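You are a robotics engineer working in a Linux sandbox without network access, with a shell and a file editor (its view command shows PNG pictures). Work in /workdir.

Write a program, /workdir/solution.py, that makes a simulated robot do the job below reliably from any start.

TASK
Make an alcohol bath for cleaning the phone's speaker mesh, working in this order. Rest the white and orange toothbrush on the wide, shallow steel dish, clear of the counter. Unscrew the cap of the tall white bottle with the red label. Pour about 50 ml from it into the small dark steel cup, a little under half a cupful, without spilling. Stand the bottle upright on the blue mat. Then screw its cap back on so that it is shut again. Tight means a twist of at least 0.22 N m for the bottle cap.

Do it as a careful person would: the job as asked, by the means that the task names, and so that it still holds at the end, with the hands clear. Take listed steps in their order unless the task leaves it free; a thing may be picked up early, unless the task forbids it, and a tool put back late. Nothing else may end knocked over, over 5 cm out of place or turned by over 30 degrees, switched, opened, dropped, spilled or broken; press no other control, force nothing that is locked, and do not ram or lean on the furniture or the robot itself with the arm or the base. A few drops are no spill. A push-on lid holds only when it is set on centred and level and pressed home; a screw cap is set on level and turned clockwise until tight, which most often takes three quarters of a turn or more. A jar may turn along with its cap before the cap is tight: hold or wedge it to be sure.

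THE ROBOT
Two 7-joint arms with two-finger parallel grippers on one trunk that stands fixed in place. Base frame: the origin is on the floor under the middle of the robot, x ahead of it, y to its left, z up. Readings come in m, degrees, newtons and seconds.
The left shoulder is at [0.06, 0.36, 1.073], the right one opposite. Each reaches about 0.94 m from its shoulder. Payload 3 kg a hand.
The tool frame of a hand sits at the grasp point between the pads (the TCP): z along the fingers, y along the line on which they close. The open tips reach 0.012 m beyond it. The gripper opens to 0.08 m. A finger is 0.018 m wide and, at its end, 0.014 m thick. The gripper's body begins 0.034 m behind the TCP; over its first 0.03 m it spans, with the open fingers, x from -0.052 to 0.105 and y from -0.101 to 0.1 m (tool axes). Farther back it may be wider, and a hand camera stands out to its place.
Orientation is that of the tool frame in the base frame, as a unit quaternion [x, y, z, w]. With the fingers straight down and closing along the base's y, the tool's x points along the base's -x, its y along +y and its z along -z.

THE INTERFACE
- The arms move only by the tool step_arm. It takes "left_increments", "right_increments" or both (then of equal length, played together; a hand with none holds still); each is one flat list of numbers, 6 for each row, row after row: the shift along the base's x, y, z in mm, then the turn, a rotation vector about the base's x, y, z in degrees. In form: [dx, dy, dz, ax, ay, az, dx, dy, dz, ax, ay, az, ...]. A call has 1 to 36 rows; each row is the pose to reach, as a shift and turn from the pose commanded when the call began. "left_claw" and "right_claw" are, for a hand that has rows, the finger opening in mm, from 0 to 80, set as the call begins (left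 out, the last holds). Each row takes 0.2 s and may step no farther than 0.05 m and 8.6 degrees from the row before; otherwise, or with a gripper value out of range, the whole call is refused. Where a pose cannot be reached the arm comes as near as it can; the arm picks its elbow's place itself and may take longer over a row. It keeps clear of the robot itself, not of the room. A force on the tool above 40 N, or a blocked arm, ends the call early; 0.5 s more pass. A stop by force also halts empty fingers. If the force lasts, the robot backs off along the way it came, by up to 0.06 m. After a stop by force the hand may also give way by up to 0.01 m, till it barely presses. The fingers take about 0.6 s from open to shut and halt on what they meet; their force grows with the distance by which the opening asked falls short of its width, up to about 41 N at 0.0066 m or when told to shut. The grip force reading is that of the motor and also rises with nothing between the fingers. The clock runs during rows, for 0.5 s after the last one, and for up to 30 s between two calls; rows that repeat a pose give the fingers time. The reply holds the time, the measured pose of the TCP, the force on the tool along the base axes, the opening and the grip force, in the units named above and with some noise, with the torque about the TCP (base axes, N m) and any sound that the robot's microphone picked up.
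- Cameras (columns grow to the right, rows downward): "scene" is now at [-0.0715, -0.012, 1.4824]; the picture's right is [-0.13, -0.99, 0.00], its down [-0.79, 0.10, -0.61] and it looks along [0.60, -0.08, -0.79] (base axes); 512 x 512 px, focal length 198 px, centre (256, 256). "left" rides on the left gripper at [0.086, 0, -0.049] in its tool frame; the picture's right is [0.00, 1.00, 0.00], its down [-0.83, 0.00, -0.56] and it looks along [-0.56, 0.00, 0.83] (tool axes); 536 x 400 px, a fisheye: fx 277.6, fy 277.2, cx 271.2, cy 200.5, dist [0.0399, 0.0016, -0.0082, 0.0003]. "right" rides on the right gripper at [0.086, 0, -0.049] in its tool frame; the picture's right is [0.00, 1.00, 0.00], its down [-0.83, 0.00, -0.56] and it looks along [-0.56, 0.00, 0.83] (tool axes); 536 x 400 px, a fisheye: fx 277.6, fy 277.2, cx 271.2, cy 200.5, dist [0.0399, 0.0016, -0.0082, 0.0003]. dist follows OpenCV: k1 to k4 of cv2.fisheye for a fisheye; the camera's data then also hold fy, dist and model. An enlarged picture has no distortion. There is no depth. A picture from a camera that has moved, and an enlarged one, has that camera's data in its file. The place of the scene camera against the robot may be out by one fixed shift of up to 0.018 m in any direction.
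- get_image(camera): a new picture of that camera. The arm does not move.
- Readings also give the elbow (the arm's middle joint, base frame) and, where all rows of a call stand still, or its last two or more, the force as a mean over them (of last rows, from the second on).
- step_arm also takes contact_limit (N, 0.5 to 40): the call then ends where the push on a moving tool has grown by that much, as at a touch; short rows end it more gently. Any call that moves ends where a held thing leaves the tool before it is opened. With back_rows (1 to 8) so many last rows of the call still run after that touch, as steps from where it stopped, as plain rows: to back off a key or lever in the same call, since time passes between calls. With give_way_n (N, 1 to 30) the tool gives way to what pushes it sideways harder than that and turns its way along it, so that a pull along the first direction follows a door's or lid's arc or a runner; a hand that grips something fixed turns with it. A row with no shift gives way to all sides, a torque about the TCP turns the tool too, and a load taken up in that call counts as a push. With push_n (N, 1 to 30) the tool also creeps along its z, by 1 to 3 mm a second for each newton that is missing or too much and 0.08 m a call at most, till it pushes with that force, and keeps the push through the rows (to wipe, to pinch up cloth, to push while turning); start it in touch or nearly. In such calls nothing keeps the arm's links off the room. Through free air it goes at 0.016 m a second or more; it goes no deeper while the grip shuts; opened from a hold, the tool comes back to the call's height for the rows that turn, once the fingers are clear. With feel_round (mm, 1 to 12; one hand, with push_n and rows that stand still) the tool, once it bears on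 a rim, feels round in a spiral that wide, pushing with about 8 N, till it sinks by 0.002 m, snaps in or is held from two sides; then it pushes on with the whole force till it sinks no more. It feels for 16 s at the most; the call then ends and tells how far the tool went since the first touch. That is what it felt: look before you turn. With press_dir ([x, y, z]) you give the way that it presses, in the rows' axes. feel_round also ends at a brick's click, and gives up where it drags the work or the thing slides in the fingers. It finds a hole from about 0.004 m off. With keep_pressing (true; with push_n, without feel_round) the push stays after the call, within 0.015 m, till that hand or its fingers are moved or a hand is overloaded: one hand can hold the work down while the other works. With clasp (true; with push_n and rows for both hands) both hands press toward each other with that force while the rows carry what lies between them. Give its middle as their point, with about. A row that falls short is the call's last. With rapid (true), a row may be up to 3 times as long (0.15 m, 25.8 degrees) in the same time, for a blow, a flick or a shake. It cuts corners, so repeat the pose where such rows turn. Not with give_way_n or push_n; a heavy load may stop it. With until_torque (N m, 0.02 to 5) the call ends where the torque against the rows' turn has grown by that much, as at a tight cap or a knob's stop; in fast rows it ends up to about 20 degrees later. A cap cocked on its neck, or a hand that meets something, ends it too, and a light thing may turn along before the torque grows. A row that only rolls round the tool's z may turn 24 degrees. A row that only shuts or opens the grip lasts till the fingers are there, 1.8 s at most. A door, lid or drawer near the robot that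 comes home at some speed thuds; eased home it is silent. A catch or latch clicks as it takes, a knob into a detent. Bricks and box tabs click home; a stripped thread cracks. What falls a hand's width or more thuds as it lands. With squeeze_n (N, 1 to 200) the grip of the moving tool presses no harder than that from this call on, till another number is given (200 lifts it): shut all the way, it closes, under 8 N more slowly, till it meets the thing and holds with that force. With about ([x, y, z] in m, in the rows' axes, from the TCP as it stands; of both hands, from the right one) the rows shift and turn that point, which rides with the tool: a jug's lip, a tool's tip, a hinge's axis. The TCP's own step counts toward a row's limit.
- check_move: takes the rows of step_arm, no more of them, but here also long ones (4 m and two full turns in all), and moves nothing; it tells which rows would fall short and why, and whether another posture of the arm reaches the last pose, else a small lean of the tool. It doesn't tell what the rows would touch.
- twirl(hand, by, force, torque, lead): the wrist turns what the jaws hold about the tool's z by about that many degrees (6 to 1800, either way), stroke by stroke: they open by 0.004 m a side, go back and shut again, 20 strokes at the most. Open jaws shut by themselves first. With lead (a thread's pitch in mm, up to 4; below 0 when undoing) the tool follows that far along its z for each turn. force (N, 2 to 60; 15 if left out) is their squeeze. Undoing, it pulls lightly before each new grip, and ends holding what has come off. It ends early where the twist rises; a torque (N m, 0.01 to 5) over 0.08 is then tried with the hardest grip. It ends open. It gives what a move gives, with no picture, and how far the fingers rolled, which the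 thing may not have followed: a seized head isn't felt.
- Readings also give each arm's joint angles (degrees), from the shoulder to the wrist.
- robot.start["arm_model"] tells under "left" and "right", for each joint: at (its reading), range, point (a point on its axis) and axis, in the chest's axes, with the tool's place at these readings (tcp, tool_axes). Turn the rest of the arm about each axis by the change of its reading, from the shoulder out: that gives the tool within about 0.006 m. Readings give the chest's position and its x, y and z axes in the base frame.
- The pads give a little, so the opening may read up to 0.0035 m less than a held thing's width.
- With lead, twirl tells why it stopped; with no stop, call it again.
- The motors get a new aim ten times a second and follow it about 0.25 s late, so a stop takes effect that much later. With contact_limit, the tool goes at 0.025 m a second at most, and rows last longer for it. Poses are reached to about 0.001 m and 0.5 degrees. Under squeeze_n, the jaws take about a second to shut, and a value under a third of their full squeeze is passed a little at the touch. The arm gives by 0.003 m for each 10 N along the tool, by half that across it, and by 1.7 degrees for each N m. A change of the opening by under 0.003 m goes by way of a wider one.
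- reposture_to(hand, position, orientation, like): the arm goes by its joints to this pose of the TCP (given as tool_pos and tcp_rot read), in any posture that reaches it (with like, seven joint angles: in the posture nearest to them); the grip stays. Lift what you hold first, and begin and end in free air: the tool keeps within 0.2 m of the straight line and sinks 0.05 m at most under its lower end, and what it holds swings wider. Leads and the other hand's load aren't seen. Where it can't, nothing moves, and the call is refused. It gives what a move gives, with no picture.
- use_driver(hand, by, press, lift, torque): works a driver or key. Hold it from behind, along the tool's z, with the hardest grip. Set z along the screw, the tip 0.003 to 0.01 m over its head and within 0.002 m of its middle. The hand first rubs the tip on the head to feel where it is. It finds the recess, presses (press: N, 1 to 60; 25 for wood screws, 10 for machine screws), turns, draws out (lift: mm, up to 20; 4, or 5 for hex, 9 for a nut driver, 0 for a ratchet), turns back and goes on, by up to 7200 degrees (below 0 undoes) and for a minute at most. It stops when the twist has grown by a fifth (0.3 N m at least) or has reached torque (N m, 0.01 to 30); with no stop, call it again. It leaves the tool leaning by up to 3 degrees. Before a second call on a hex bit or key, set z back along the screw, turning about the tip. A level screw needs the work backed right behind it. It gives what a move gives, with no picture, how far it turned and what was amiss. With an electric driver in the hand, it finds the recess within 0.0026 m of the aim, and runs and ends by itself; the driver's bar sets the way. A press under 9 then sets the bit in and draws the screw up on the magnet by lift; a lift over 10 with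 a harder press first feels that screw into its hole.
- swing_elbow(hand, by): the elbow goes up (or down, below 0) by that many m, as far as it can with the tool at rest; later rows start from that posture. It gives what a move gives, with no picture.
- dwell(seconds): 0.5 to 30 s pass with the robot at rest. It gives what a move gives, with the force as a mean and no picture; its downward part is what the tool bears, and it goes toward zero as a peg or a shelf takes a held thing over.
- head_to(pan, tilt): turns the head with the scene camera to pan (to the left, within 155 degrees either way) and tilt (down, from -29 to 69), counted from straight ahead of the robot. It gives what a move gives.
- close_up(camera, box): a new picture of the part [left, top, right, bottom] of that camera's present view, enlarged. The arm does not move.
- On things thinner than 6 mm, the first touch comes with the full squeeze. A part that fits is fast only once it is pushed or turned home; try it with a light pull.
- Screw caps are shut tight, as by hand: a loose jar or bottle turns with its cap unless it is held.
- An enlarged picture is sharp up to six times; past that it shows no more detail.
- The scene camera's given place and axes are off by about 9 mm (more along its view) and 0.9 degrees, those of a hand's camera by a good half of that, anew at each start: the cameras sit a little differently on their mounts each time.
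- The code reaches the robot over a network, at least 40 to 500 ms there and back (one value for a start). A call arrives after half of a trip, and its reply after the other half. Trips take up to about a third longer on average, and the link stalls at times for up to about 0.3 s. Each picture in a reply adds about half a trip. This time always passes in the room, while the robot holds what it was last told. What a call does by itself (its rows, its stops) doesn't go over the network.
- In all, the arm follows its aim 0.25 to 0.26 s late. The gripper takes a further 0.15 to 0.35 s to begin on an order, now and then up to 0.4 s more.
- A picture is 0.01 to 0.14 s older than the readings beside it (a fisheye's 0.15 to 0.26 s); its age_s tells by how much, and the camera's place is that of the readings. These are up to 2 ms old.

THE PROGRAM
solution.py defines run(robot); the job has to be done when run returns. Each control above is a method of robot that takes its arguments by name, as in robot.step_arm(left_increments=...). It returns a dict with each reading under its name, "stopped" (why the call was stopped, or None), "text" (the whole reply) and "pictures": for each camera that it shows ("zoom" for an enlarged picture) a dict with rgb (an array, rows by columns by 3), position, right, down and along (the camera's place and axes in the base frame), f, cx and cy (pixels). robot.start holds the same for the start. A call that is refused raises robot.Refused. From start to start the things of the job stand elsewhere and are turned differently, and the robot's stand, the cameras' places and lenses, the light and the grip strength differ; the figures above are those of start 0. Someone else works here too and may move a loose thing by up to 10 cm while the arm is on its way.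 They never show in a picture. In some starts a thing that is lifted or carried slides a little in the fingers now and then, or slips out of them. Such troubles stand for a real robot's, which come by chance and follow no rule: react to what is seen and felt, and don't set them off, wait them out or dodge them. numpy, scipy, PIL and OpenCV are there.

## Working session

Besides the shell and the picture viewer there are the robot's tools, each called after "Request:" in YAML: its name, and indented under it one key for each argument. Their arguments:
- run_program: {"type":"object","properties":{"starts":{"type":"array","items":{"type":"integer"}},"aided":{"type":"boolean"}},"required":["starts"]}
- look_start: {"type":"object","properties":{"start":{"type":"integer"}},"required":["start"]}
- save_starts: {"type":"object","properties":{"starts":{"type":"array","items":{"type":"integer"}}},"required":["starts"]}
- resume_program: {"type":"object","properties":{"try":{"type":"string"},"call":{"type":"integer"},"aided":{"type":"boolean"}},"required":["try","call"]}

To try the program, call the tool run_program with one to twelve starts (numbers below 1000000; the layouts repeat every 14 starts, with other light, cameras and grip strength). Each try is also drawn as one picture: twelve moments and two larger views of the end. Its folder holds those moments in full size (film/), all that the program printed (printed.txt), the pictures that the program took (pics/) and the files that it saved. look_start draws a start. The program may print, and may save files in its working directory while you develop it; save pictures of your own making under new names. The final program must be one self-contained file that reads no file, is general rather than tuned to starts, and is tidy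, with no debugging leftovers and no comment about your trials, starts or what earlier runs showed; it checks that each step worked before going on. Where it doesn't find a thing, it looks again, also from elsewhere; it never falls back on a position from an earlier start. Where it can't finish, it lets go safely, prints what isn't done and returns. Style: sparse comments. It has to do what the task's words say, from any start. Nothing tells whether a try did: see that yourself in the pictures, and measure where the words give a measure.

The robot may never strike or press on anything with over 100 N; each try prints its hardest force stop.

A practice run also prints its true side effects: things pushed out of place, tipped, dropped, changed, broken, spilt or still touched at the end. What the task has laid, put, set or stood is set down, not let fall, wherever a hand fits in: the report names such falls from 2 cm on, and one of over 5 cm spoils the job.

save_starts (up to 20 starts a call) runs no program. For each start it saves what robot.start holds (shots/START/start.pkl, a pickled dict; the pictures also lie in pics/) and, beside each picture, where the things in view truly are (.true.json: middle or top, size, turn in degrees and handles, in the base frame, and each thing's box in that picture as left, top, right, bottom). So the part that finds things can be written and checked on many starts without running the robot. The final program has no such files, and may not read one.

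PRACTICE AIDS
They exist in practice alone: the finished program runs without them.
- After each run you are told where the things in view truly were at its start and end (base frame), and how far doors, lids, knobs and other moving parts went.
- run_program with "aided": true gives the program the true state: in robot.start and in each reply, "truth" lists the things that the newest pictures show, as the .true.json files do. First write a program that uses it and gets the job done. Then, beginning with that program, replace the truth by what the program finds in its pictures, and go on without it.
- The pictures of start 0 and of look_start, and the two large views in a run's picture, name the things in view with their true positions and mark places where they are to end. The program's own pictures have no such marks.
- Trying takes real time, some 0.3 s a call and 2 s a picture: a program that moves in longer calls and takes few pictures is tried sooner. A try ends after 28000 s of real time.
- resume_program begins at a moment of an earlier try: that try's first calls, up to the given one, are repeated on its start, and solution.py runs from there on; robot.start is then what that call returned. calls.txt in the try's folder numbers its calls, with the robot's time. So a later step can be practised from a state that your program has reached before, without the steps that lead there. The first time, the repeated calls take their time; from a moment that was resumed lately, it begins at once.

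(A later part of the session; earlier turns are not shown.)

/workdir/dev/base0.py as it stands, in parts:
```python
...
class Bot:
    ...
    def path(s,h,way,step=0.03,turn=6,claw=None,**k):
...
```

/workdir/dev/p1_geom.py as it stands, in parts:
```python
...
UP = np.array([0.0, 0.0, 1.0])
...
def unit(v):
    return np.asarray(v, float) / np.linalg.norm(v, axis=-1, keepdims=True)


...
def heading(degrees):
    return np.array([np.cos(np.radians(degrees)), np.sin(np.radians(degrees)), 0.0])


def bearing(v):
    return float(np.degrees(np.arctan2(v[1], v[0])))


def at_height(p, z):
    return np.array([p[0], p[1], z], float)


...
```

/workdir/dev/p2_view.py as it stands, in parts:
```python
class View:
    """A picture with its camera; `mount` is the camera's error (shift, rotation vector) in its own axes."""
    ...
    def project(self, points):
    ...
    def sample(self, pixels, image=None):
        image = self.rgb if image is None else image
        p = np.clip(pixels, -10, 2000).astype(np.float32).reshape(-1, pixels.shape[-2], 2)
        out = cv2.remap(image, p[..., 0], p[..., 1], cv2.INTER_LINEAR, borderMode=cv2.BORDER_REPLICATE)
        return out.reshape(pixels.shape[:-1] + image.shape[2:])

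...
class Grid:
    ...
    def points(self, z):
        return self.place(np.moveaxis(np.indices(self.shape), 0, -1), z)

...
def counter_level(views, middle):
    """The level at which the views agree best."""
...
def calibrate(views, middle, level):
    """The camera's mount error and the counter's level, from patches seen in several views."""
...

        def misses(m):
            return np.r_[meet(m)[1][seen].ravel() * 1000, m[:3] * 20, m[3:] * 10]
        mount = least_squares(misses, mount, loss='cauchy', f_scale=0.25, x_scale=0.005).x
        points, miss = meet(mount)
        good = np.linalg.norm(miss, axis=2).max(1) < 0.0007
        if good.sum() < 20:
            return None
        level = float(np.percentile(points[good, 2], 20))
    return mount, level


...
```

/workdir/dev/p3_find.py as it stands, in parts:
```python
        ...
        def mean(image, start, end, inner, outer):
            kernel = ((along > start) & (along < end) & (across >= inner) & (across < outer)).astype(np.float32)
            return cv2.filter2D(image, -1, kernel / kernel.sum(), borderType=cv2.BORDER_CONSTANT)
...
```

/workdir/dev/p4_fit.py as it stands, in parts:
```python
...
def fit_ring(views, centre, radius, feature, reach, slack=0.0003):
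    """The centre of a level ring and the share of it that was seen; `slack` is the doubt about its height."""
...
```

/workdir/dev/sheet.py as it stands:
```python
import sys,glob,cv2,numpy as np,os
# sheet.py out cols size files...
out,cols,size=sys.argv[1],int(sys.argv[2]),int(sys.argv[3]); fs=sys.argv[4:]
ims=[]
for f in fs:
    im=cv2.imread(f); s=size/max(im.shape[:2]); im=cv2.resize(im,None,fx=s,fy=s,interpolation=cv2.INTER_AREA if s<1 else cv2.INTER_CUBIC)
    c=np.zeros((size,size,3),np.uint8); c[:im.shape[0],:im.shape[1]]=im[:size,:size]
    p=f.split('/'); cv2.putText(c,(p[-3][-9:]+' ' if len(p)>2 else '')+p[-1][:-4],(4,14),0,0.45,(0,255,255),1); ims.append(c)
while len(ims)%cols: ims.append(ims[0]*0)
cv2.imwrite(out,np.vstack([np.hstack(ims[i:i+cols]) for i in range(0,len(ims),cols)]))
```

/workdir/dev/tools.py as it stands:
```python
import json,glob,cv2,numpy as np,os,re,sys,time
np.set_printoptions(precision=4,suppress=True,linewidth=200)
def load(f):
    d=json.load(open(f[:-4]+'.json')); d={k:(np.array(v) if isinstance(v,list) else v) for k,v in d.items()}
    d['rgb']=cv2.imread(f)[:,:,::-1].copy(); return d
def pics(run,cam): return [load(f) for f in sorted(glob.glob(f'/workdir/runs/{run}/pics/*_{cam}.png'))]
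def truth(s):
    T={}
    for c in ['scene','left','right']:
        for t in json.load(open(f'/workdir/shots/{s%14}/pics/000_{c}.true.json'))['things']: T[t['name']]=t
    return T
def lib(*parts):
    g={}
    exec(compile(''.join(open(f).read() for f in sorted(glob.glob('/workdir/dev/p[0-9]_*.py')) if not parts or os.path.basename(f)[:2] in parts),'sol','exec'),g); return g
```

View /workdir/runs/010_start0/film.png

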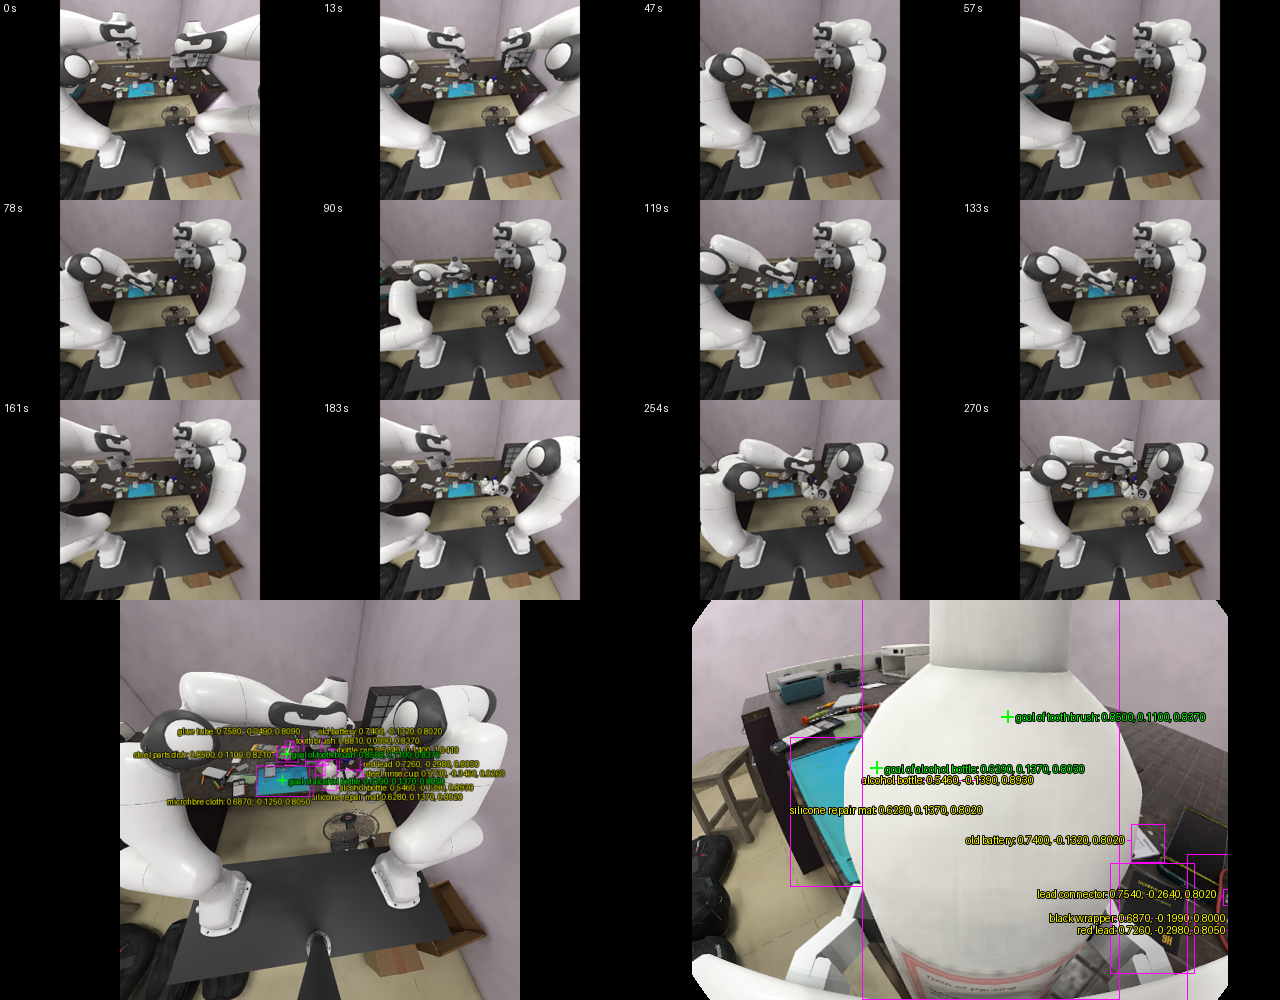

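```bash
cd /workdir && grep calibrate runs/010_start0/printed.txt; sed -n '/>> pick_brush/,/<< lay_brush/p' runs/010_start0/printed.txt | grep -v "find_rings\|SPOT dish" | cut -c1-150 | head -34; cat > dev/t7.py <<'E'
import sys; sys.path.insert(0,'dev')
from tools import *
src=''.join(open(f).read() for f in ['dev/p1_geom.py','dev/p2_view.py'])
src=src.replace("        level = float(np.percentile(points[good, 2], 20))","        print('   ',len(tracks),good.sum(),mount,np.percentile(points[good,2],[5,20,50,80]))\n        level = float(np.percentile(points[good, 2], 20))")
exec(src)
for run in sys.argv[1:]:
    for hand,area in (('left',[0.64,0.12,0.8]),('right',[0.6,-0.33,0.8])):
        V=[View(p) for p in pics(run,hand)[:6]][::-1]
        l=counter_level(V,area); print(run,hand,round(l,3)); calibrate(V,area,l)
E
python3 dev/t7.py 009_start0 010_start0
```

```text
   [15] calibrate ([-0.0054 -0.0003  0.0063 -0.0026  0.0059 -0.002 ],0.8072)
   [15] calibrate ([-0.0062 -0.     -0.0067  0.0108 -0.007  -0.0069],0.7990)
>> pick_brush ()
16 40s step_arm l [0.5532, 0.034, 0.9451] q [-1, 23, 41, 113, -35, 59, -55] F [-0.1, 0.1, 0.3] w 0.036 
   [17] find_brush ([0.5547 0.0325 0.8182],[-0.413  -0.9107  0.    ],0.7617)
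  SPOT brush True [0.5547 0.0325 0.8072] true ([0.556, 0.033, 0.809], 4, -113.0) ERR [-1.3 -0.5]
18 44s step_arm l [0.5553, 0.0302, 0.8739] q [3, 31, 36, 112, -42, 54, -50] F [-0.1, -0.4, -0.6] w 0.036 
   [19] find_brush ([0.5583 0.0395 0.8182],[-0.4169 -0.909   0.    ],0.5927)
  SPOT brush True [0.5583 0.0395 0.8072] true ([0.556, 0.033, 0.809], 4, -113.0) ERR [2.3 6.5]
20 47s step_arm l [0.5578, 0.0398, 0.8393] q [4, 34, 34, 113, -46, 50, -48] F [0.3, 0.5, -0.6] w 0.036 
21 50s step_arm l [0.5593, 0.0405, 0.8256] q [4, 36, 33, 113, -47, 49, -47] F [0.3, 0.2, 0.2] w 0.036 
22 52s step_arm l [0.5594, 0.04, 0.8279] q [4, 36, 33, 112, -46, 49, -48] F [0.7, 0.1, 4.5] w 0.0001 
<< pick_brush False
23 54s step_arm l [0.5594, 0.0401, 0.8282] q [4, 36, 33, 112, -46, 49, -48] F [-0.2, 0.1, 0.2] w 0.0359 
>> seek (left,brush)
24 57s step_arm l [0.5596, 0.0416, 1.0758] q [-3, 12, 43, 105, -24, 71, -66] F [0.6, -0.3, -0.6] w 0.0359 
25 61s step_arm l [0.4729, 0.0935, 1.1144] q [-5, -8, 36, 118, 5, 77, -4] F [-0.8, 0.0, 0.4] w 0.0359 
27 64s step_arm l [0.4569, 0.0271, 1.1164] q [-4, -5, 41, 115, 9, 75, 41] F [0.2, -0.1, -0.4] w 0.0359 
   [28] find_brush ([0.552  0.0328 0.8182],[-0.4082 -0.9129  0.    ],0.8517)
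  SPOT brush True [0.552  0.0328 0.8072] true ([0.556, 0.033, 0.809], 4, -113.0) ERR [-4.  -0.2]
<< seek None
>> pick_brush ()
29 71s step_arm l [0.5516, 0.0323, 0.9452] q [-6, 25, 47, 113, -38, 60, -53] F [0.2, 0.3, 0.8] w 0.0359 
   [30] find_brush ([0.5546 0.0324 0.8182],[-0.421  -0.9071  0.    ],0.7629)
  SPOT brush True [0.5546 0.0324 0.8072] true ([0.556, 0.033, 0.809], 4, -113.0) ERR [-1.4 -0.6]
31 75s step_arm l [0.5546, 0.0324, 0.8734] q [-2, 33, 42, 113, -46, 55, -48] F [0.0, -0.4, 0.2] w 0.0359 
   [32] find_brush ([0.5582 0.0407 0.8182],[-0.4174 -0.9087  0.    ],0.5666)
  SPOT brush True [0.5582 0.0407 0.8072] true ([0.556, 0.033, 0.809], 4, -113.0) ERR [2.2 7.7]
33 78s step_arm l [0.5587, 0.0407, 0.8403] q [-1, 36, 39, 113, -49, 52, -46] F [0.5, -1.3, 0.0] w 0.0359 
34 81s step_arm l [0.5578, 0.0403, 0.8247] q [0, 38, 38, 112, -50, 52, -45] F [0.3, 0.4, -0.7] w 0.0359 
35 84s step_arm l [0.558, 0.0402, 0.825] q [0, 38, 38, 112, -50, 52, -45] F [0.4, -0.1, 1.3] w 0.0062 
<< pick_brush True
>> put_brush ()
36 85s step_arm l [0.5584, 0.0405, 0.8284] q [0, 38, 38, 112, -50, 52, -46] F [0.2, 0.1, 2.6] w 0.0 stopped in row 2 (left hand): the force on the too
37 90s step_arm l [0.8753, 0.1009, 0.8912] q [-9, 68, 44, 64, -61, 35, -152] F [-0.1, 0.6, 0.2] w 0.0 
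<< put_brush None
009_start0 left 0.804
    232 132 [-0.0047 -0.0011  0.0075 -0.0028  0.0041 -0.0012] [0.7999 0.8003 0.8017 0.8068]
    225 133 [-0.0047 -0.0011  0.0074 -0.0029  0.0041 -0.0013] [0.7999 0.8003 0.8023 0.8069]
009_start0 right 0.804
    104 56 [-0.0062  0.0002 -0.0062  0.0114 -0.0072 -0.0068] [0.7975 0.7989 0.7999 0.801 ]
    105 58 [-0.006   0.0004 -0.006   0.0119 -0.0074 -0.0073] [0.7985 0.7992 0.8001 0.801 ]
010_start0 left 0.804
    223 26 [-0.0054 -0.0004  0.0062 -0.0027  0.0059 -0.0021] [0.802  0.8044 0.808  0.8204]
    220 23 [-0.0054 -0.0003  0.0063 -0.0026  0.0059 -0.002 ] [0.8044 0.8072 0.8089 0.8205]
010_start0 right 0.804
    96 51 [-0.0065 -0.0001 -0.0066  0.0106 -0.0067 -0.007 ] [0.7972 0.7989 0.7999 0.8007]
    100 59 [-0.0062 -0.     -0.0067  0.0108 -0.007  -0.0069] [0.7982 0.799  0.8001 0.8009]
```

```bash
cd /workdir && sed -i 's|print(.   .,len(tracks),good.sum(),mount,np.percentile(points\[good,2\],\[5,20,50,80\]))|print(len(tracks),good.sum(),mount,np.percentile(points[good,2],[5,20,50,80]),[round(1000*float(np.median(np.linalg.norm(miss[seen[:,i],i],axis=1))),2) for i in range(len(views))])|' dev/t7.py && python3 dev/t7.py 009_start0 010_start0; head -12 runs/010_start0/printed.txt | cut -c1-150; head -12 runs/009_start0/printed.txt | cut -c1-150; for r in 009 010; do for f in $(ls runs/${r}_start0/pics/*_left.json | head -6); do python3 -c "
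import json,sys; d=json.load(open('$f')); print('$f',d.get('age_s'),d['position'])"; done; done
```

```text
009_start0 left 0.804
232 132 [-0.0047 -0.0011  0.0075 -0.0028  0.0041 -0.0012] [0.7999 0.8003 0.8017 0.8068] [0.52, 0.48, 0.41, 0.32, 0.43, 0.23]
225 133 [-0.0047 -0.0011  0.0074 -0.0029  0.0041 -0.0013] [0.7999 0.8003 0.8023 0.8069] [0.51, 0.5, 0.34, 0.33, 0.42, 0.23]
009_start0 right 0.804
104 56 [-0.0062  0.0002 -0.0062  0.0114 -0.0072 -0.0068] [0.7975 0.7989 0.7999 0.801 ] [0.37, 0.3, 0.44, 0.62, 0.45, 0.42]
105 58 [-0.006   0.0004 -0.006   0.0119 -0.0074 -0.0073] [0.7985 0.7992 0.8001 0.801 ] [0.3, 0.26, 0.4, 0.5, 0.34, 0.35]
010_start0 left 0.804
223 26 [-0.0054 -0.0004  0.0062 -0.0027  0.0059 -0.0021] [0.802  0.8044 0.808  0.8204] [0.87, 0.98, 0.35, 0.35, 0.31, 0.2]
220 23 [-0.0054 -0.0003  0.0063 -0.0026  0.0059 -0.002 ] [0.8044 0.8072 0.8089 0.8205] [0.9, 1.03, 0.43, 0.43, 0.4, 0.24]
010_start0 right 0.804
96 51 [-0.0065 -0.0001 -0.0066  0.0106 -0.0067 -0.007 ] [0.7972 0.7989 0.7999 0.8007] [0.31, 0.29, 0.42, 0.54, 0.39, 0.36]
100 59 [-0.0062 -0.     -0.0067  0.0108 -0.007  -0.0069] [0.7982 0.799  0.8001 0.8009] [0.27, 0.27, 0.32, 0.49, 0.34, 0.39]
1 3s step_arm l [0.6205, 0.1593, 1.1009] q [13, 12, 9, 98, -5, 78, -22] F [-1.2, 0.1, 0.1] w 0.0801 
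1 3s step_arm r [0.5818, -0.2913, 1.0999] q [-1, -2, 6, 116, 6, 72, 48] F [0.0, 1.7, 0.8] w 0.0799 
4 7s step_arm l [0.3876, 0.1602, 1.1305] q [15, -36, 15, 144, 7, 66, 25] F [-0.1, -0.2, 0.1] w 0.0801 
4 7s step_arm r [0.3471, -0.2912, 1.1332] q [9, -53, 4, 155, 2, 74, 11] F [-0.1, -0.1, -0.2] w 0.0799 
7 12s step_arm l [0.6245, 0.0813, 1.0997] q [7, 15, 19, 96, 3, 72, 80] F [0.1, -0.4, 0.8] w 0.0801 
7 12s step_arm r [0.5837, -0.3685, 1.0974] q [13, -2, -12, 117, -8, 71, -50] F [0.1, -0.1, 0.4] w 0.0799 
10 16s step_arm l [0.6522, 0.0999, 1.0719] q [4, 44, 23, 56, 6, 109, 41] F [0.3, 0.3, 0.0] w 0.0801 
10 16s step_arm r [0.6132, -0.3485, 1.0721] q [14, 24, -12, 84, -3, 105, -14] F [-1.2, 0.5, -0.6] w 0.0799 
13 18s step_arm l [0.6647, 0.1086, 1.1098] q [10, 56, 23, 28, 0, 126, 36] F [0.2, -0.1, 0.4] w 0.0801 
13 18s step_arm r [0.6306, -0.3364, 1.1274] q [13, 26, -13, 73, 3, 113, -5] F [0.9, -0.1, -0.5] w 0.0799 
   [15] calibrate ([-0.0054 -0.0003  0.0063 -0.0026  0.0059 -0.002 ],0.8072)
   [15] calibrate ([-0.0062 -0.     -0.0067  0.0108 -0.007  -0.0069],0.7990)
1 3s step_arm l [0.6205, 0.1593, 1.1009] q [13, 12, 9, 98, -5, 78, -22] F [-1.2, 0.1, 0.1] w 0.0801 
1 3s step_arm r [0.5818, -0.2913, 1.0999] q [-1, -2, 6, 116, 6, 72, 48] F [0.0, 1.7, 0.8] w 0.0799 
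4 7s step_arm l [0.3881, 0.1601, 1.1311] q [15, -36, 15, 144, 7, 66, 25] F [-0.1, -0.2, 0.3] w 0.0801 
4 7s step_arm r [0.3471, -0.291, 1.1327] q [9, -53, 4, 155, 2, 74, 11] F [-0.1, 0.0, -0.3] w 0.0799 
7 12s step_arm l [0.6237, 0.0807, 1.0989] q [7, 15, 19, 95, 3, 72, 80] F [0.1, -0.4, 0.8] w 0.0801 
7 12s step_arm r [0.5833, -0.369, 1.0976] q [13, -3, -12, 117, -7, 70, -51] F [0.1, -0.1, 0.4] w 0.0799 
10 16s step_arm l [0.6521, 0.1007, 1.0718] q [4, 43, 23, 58, 6, 108, 41] F [0.3, 0.3, 0.0] w 0.0801 
10 16s step_arm r [0.6138, -0.3475, 1.0723] q [14, 24, -12, 84, -3, 106, -14] F [-1.2, 0.5, -0.6] w 0.0799 
13 18s step_arm l [0.6649, 0.1089, 1.1098] q [10, 55, 22, 29, 0, 125, 36] F [0.2, -0.1, 0.1] w 0.0801 
13 18s step_arm r [0.6305, -0.3361, 1.1264] q [13, 26, -13, 72, 3, 113, -6] F [0.5, 0.1, -0.9] w 0.0799 
   [15] calibrate ([-0.0047 -0.0011  0.0074 -0.0029  0.0041 -0.0013],0.8003)
   [15] calibrate ([-0.006   0.0004 -0.006   0.0119 -0.0074 -0.0073],0.7992)
runs/009_start0/pics/000_left.json 0.224 [0.5774, 0.159, 1.209]
runs/009_start0/pics/002_left.json 0.212 [0.5645, 0.2144, 1.161]
runs/009_start0/pics/006_left.json 0.208 [0.2984, 0.1606, 1.1716]
runs/009_start0/pics/009_left.json 0.214 [0.5789, 0.0167, 1.1594]
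runs/009_start0/pics/013_left.json 0.209 [0.6095, 0.0891, 1.1602]
runs/009_start0/pics/016_left.json 0.201 [0.6179, 0.1025, 1.1967]
runs/010_start0/pics/000_left.json 0.224 [0.5774, 0.159, 1.209]
runs/010_start0/pics/002_left.json 0.212 [0.5645, 0.2144, 1.161]
runs/010_start0/pics/006_left.json 0.208 [0.298, 0.1612, 1.1713]
runs/010_start0/pics/009_left.json 0.224 [0.5797, 0.017, 1.1599]
runs/010_start0/pics/013_left.json 0.196 [0.6101, 0.0883, 1.1607]
runs/010_start0/pics/017_left.json 0.211 [0.6173, 0.1016, 1.1967]
```

```bash
cd /workdir && python3 dev/sheet.py v/a.png 4 400 $(ls runs/010_start0/pics/*_zoom.png)
```

```text
(no output)
```

View /workdir/v/a.png

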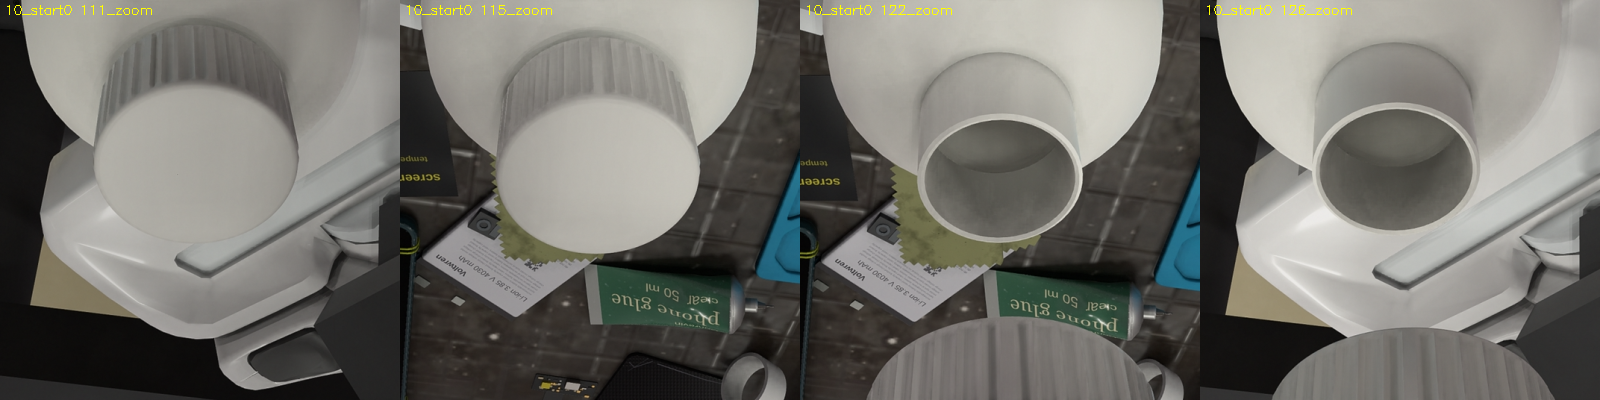

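```bash
cd /workdir && cat > dev/t8.py <<'E'
import sys; sys.path.insert(0,'dev')
from tools import *
g=lib('p1','p2','p3','p4'); globals().update(g)
m=np.array([-0.0047,-0.0011,0.0074,-0.0029,0.0041,-0.0013])
Z=[View(p,m) for p in pics('010_start0','zoom')]
for r in (0.015,0.0153,0.0156,0.016,0.0163):
    print('cap',r,fit_ring(Z[:2],[0.545,-0.14,0.989],r,'fall',0.004,0.003),[fit_ring([z],[0.545,-0.14,0.989],r,'fall',0.004,0.01) for z in Z[:2]])
for r in (0.012,0.0123,0.0125,0.0128,0.013):
    print('neck',r,fit_ring(Z[2:],[0.545,-0.14,0.986],r,'rise',0.004,0.003),[fit_ring([z],[0.545,-0.14,0.986],r,'rise',0.004,0.01) for z in Z[2:]])
E
python3 dev/t8.py
```

```text
cap 0.015 (array([ 0.5471, -0.1397,  0.9892]), 0.2625) [(array([ 0.5523, -0.1374,  0.9977]), 0.6583333333333333), (array([ 0.539 , -0.1398,  0.9981]), 0.9583333333333334)]
cap 0.0153 (array([ 0.5469, -0.1392,  0.9893]), 0.35) [(array([ 0.5509, -0.1378,  0.9958]), 0.6666666666666666), (array([ 0.5405, -0.1395,  0.9962]), 0.95)]
cap 0.0156 (array([ 0.5467, -0.1386,  0.9895]), 0.36666666666666664) [(array([ 0.5494, -0.1381,  0.9939]), 0.6666666666666666), (array([ 0.542 , -0.1391,  0.9943]), 0.95)]
cap 0.016 (array([ 0.5461, -0.1385,  0.9895]), 0.4625) [(array([ 0.5545, -0.137 ,  1.0034]), 0.39166666666666666), (array([ 0.5441, -0.1386,  0.9918]), 0.9583333333333334)]
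cap 0.0163 (array([ 0.5458, -0.1384,  0.9897]), 0.6416666666666667) [(array([ 0.5531, -0.1373,  1.0017]), 0.39166666666666666), (array([ 0.5456, -0.1382,  0.9899]), 0.9583333333333334)]
neck 0.012 (array([ 0.5462, -0.1385,  0.9867]), 0.4708333333333333) [(array([ 0.5438, -0.1388,  0.9896]), 1.0), (array([ 0.5483, -0.1383,  0.9892]), 1.0)]
neck 0.0123 (array([ 0.5462, -0.1385,  0.9866]), 0.7291666666666666) [(array([ 0.5458, -0.1383,  0.9871]), 1.0), (array([ 0.5463, -0.1388,  0.9866]), 1.0)]
neck 0.0125 (array([ 0.5462, -0.1384,  0.9865]), 0.6291666666666667) [(array([ 0.5471, -0.138 ,  0.9854]), 1.0), (array([ 0.5451, -0.1391,  0.9849]), 1.0)]
neck 0.0128 (array([ 0.5462, -0.1384,  0.9862]), 0.425) [(array([ 0.5491, -0.1375,  0.9829]), 1.0), (array([ 0.5431, -0.1395,  0.9824]), 1.0)]
neck 0.013 (array([ 0.5464, -0.1386,  0.9858]), 0.3875) [(array([ 0.5504, -0.1371,  0.9812]), 1.0), (array([ 0.5419, -0.1398,  0.9807]), 1.0)]
```

```bash
cd /workdir && python3 dev/sheet.py v/a.png 3 536 runs/005_start0/pics/0{67,69,72}_zoom.png; cat runs/005_start0/pics/072_zoom.json
```

```text
{"position": [0.5739, -0.0754, 1.1201], "right": [1.0, 0.0047, 0.001], "down": [0.0018, -0.5478, 0.8366], "along": [0.0045, -0.8366, -0.5478], "f": 1150.9, "cx": 278.0, "cy": 461.0, "age_s": 0.219}
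```

View /workdir/v/a.png

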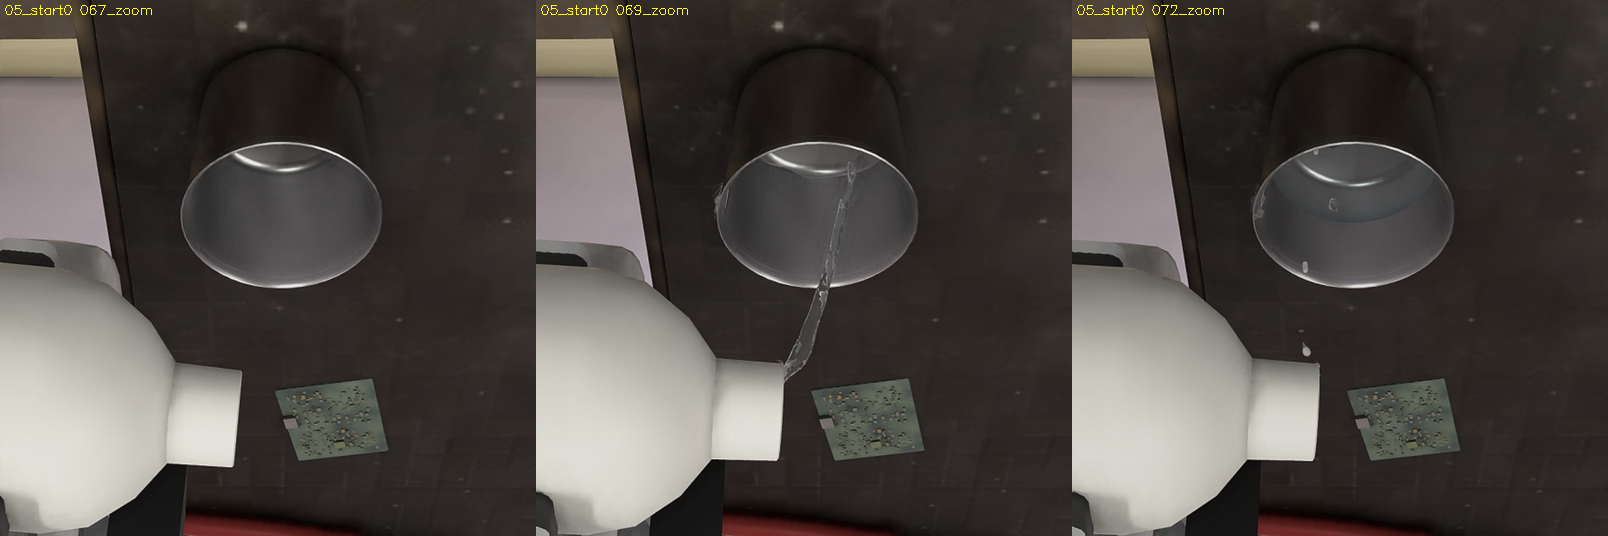

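```bash
cd /workdir && cat > dev/t9.py <<'E'
import sys; sys.path.insert(0,'dev')
from tools import *
g=lib('p1','p2','p3','p4'); globals().update(g)
m=np.array([-0.0047,-0.0011,0.0074,-0.0029,0.0041,-0.0013])
Z=[View(load(f'runs/005_start0/pics/0{n}_zoom.png'),m) for n in (64,67,69,72)]
for r in (0.030,0.0304,0.0308,0.0312): print(r,fit_ring(Z[:1],[0.573,-0.346,0.852],r,'line',0.004))
c,_=fit_ring(Z[:1],[0.573,-0.346,0.852],0.0308,'line',0.004)
far=bearing(c-Z[0].eye); H=np.arange(0.052,-0.004,-0.00025); A=np.arange(-80,80.1,1)
out=[]
for rin in (0.0295,):
    P=np.array([[at_height(c,0.8+h)+rin*heading(far+a) for a in A] for h in H])
    I=[z.sample(z.project(P)) for z in Z]
    L=[np.log(i+10) for i in I]
    out.append(np.hstack([np.clip(I[0]*1.5,0,255),np.clip(I[3]*1.5,0,255)]+[np.clip(128+(l-L[0])*700,0,255) for l in L[1:]]))
    D=np.median((L[3]-L[0])[:,50:110],1)
    for h,d in zip(H[::8],D[::8]): print(round(h,4),d.round(3))
cv2.imwrite('v/a.png',cv2.resize(np.vstack(out)[:,:,::-1].astype(np.uint8),None,fx=1.6,fy=1.6))
E
python3 dev/t9.py
```

```text
0.03 (array([ 0.5731, -0.3336,  0.8636]), 0.9916666666666667)
0.0304 (array([ 0.5732, -0.337 ,  0.8602]), 0.9916666666666667)
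0.0308 (array([ 0.5732, -0.3403,  0.8569]), 0.9916666666666667)
0.0312 (array([ 0.5733, -0.3437,  0.8535]), 0.9916666666666667)
0.052 [-0.044 -0.042 -0.042]
0.05 [-0.04  -0.039 -0.044]
0.048 [-0.045 -0.042 -0.044]
0.046 [-0.044 -0.048 -0.045]
0.044 [-0.045 -0.044 -0.043]
0.042 [-0.048 -0.044 -0.048]
0.04 [-0.044 -0.043 -0.045]
0.038 [-0.042 -0.046 -0.046]
0.036 [-0.043 -0.045 -0.046]
0.034 [-0.045 -0.045 -0.041]
0.032 [-0.045 -0.044 -0.043]
0.03 [-0.05  -0.048 -0.049]
0.028 [-0.214 -0.132 -0.127]
0.026 [-0.144 -0.076 -0.071]
0.024 [-0.079 -0.031 -0.03 ]
0.022 [-0.046 -0.005 -0.009]
0.02 [-0.016  0.021  0.014]
0.018 [-0.008  0.022  0.024]
0.016 [0.003 0.029 0.028]
0.014 [-0.002  0.023  0.025]
0.012 [-0.083 -0.052 -0.066]
0.01 [0.411 0.469 0.448]
0.008 [-0.043 -0.028 -0.047]
0.006 [0.039 0.052 0.038]
0.004 [0.14  0.158 0.153]
0.002 [-0.489 -0.497 -0.484]
-0.0 [0.097 0.127 0.14 ]
-0.002 [-0.     0.031  0.04 ]
```

View /workdir/v/a.png

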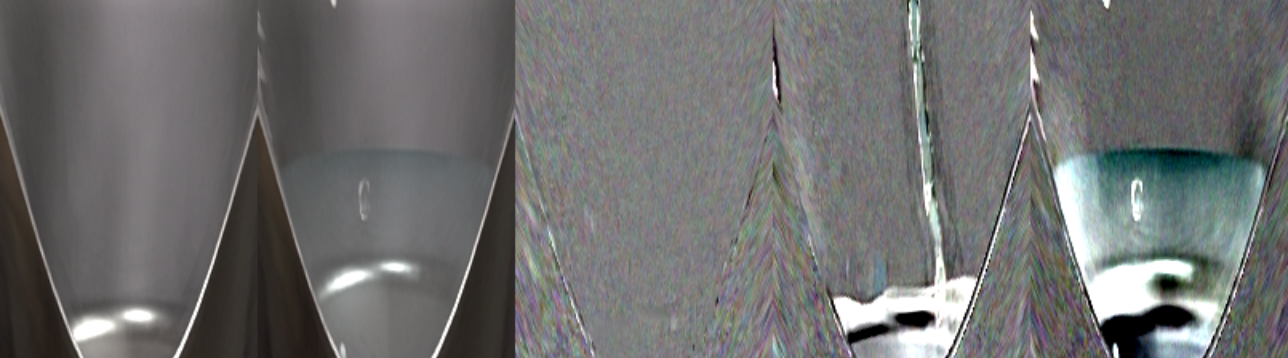

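```bash
cd /workdir && cat > dev/t10.py <<'E'
import sys; sys.path.insert(0,'dev')
from tools import *
g=lib('p1','p2','p3','p4'); globals().update(g)
m=np.array([-0.0047,-0.0011,0.0074,-0.0029,0.0041,-0.0013])
v=View(load('runs/005_start0/pics/067_zoom.png'),m)
R=Rotation.from_quat([0.01,0.706,0.707,0.047]).as_matrix(); p=np.array([0.4943,-0.3417,0.9265]); ax=-R[:,0]; foot=p-0.12*ax+0.002*R[:,2]
side=unit(np.cross(ax,v.eye-p)); H=np.arange(0.10,0.2,0.0002); S=np.arange(-0.045,0.045,0.0002)
I=v.sample(v.project(foot+H[:,None,None]*ax+S[None,:,None]*side)).mean(2)
for h,row in list(zip(H,I))[::10]:
    k=np.where(row>95)[0]; 
    if len(k): print(round(h,4),S[k[0]].round(4),S[k[-1]].round(4),((S[k[-1]]-S[k[0]])/2).round(4))
# cup
for z in (0.852,):
  for r in (0.031,0.0313,0.0316): print(r,fit_ring([v],[0.573,-0.346,z],r,'line',0.004,1e-6))
c=fit_ring([v],[0.573,-0.346,0.852],0.0313,'line',0.004,1e-6)[0]
side=unit(np.cross(UP,v.eye-c)); H=np.arange(-0.002,0.056,0.0001); S=np.arange(-0.04,0.04,0.0001)
J=v.sample(v.project(at_height(c,0.8)+H[:,None,None]*UP+S[None,:,None]*side))
J=np.clip(J*3,0,255).astype(np.uint8)[::-1,:,::-1].copy()
for r in (0.026,0.028,0.030,0.032):
    for s in (-1,1): J[::6,int(round((s*r+0.04)/0.0001))]=(0,255,0)
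cv2.imwrite('v/a.png',J)
E
python3 dev/t10.py
```

```text
0.1 -0.045 0.0288 0.0369
0.102 -0.045 0.0286 0.0368
0.104 -0.045 0.0284 0.0367
0.106 -0.045 0.0282 0.0366
0.108 -0.045 0.028 0.0365
0.11 -0.045 0.0278 0.0364
0.112 -0.045 0.0276 0.0363
0.114 -0.045 0.0274 0.0362
0.116 -0.045 0.0274 0.0362
0.118 -0.045 0.0272 0.0361
0.12 -0.045 0.027 0.036
0.122 -0.045 0.0268 0.0359
0.124 -0.045 0.0284 0.0367
0.126 -0.045 0.0362 0.0406
0.128 -0.045 0.0364 0.0407
0.13 -0.045 0.0364 0.0407
0.132 -0.045 0.0364 0.0407
0.134 -0.045 0.0372 0.0411
0.136 -0.045 0.0448 0.0449
0.138 -0.045 0.0448 0.0449
0.14 -0.045 0.0448 0.0449
0.142 -0.045 0.0448 0.0449
0.144 -0.045 0.0448 0.0449
0.146 -0.045 0.0338 0.0394
0.148 -0.0414 0.0332 0.0373
0.15 -0.0372 0.0316 0.0344
0.152 -0.0308 0.0302 0.0305
0.154 -0.0294 0.0286 0.029
0.156 -0.028 0.0272 0.0276
0.158 -0.0264 0.0256 0.026
0.16 -0.0248 0.024 0.0244
0.162 -0.0222 0.0214 0.0218
0.164 -0.0196 0.0188 0.0192
0.166 -0.017 0.0162 0.0166
0.168 -0.0134 0.0136 0.0135
0.17 -0.0142 0.0136 0.0139
0.172 -0.0448 0.0134 0.0291
0.174 -0.0436 0.0134 0.0285
0.176 -0.0426 0.0362 0.0394
0.178 -0.0418 0.0134 0.0276
0.18 -0.0412 0.0132 0.0272
0.182 -0.0406 0.0132 0.0269
0.184 -0.04 0.0132 0.0266
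0.186 -0.0398 0.013 0.0264
0.188 -0.0398 -0.038 0.0009
0.19 -0.0398 -0.038 0.0009
0.192 -0.0412 -0.038 0.0016
0.194 -0.0416 -0.038 0.0018
0.196 -0.0422 -0.0382 0.002
0.198 -0.0426 -0.0384 0.0021
0.031 (array([ 0.5732, -0.3451,  0.852 ]), 0.9083333333333333)
0.0313 (array([ 0.5733, -0.3452,  0.852 ]), 0.9916666666666667)
0.0316 (array([ 0.5733, -0.3452,  0.852 ]), 0.9833333333333333)
```

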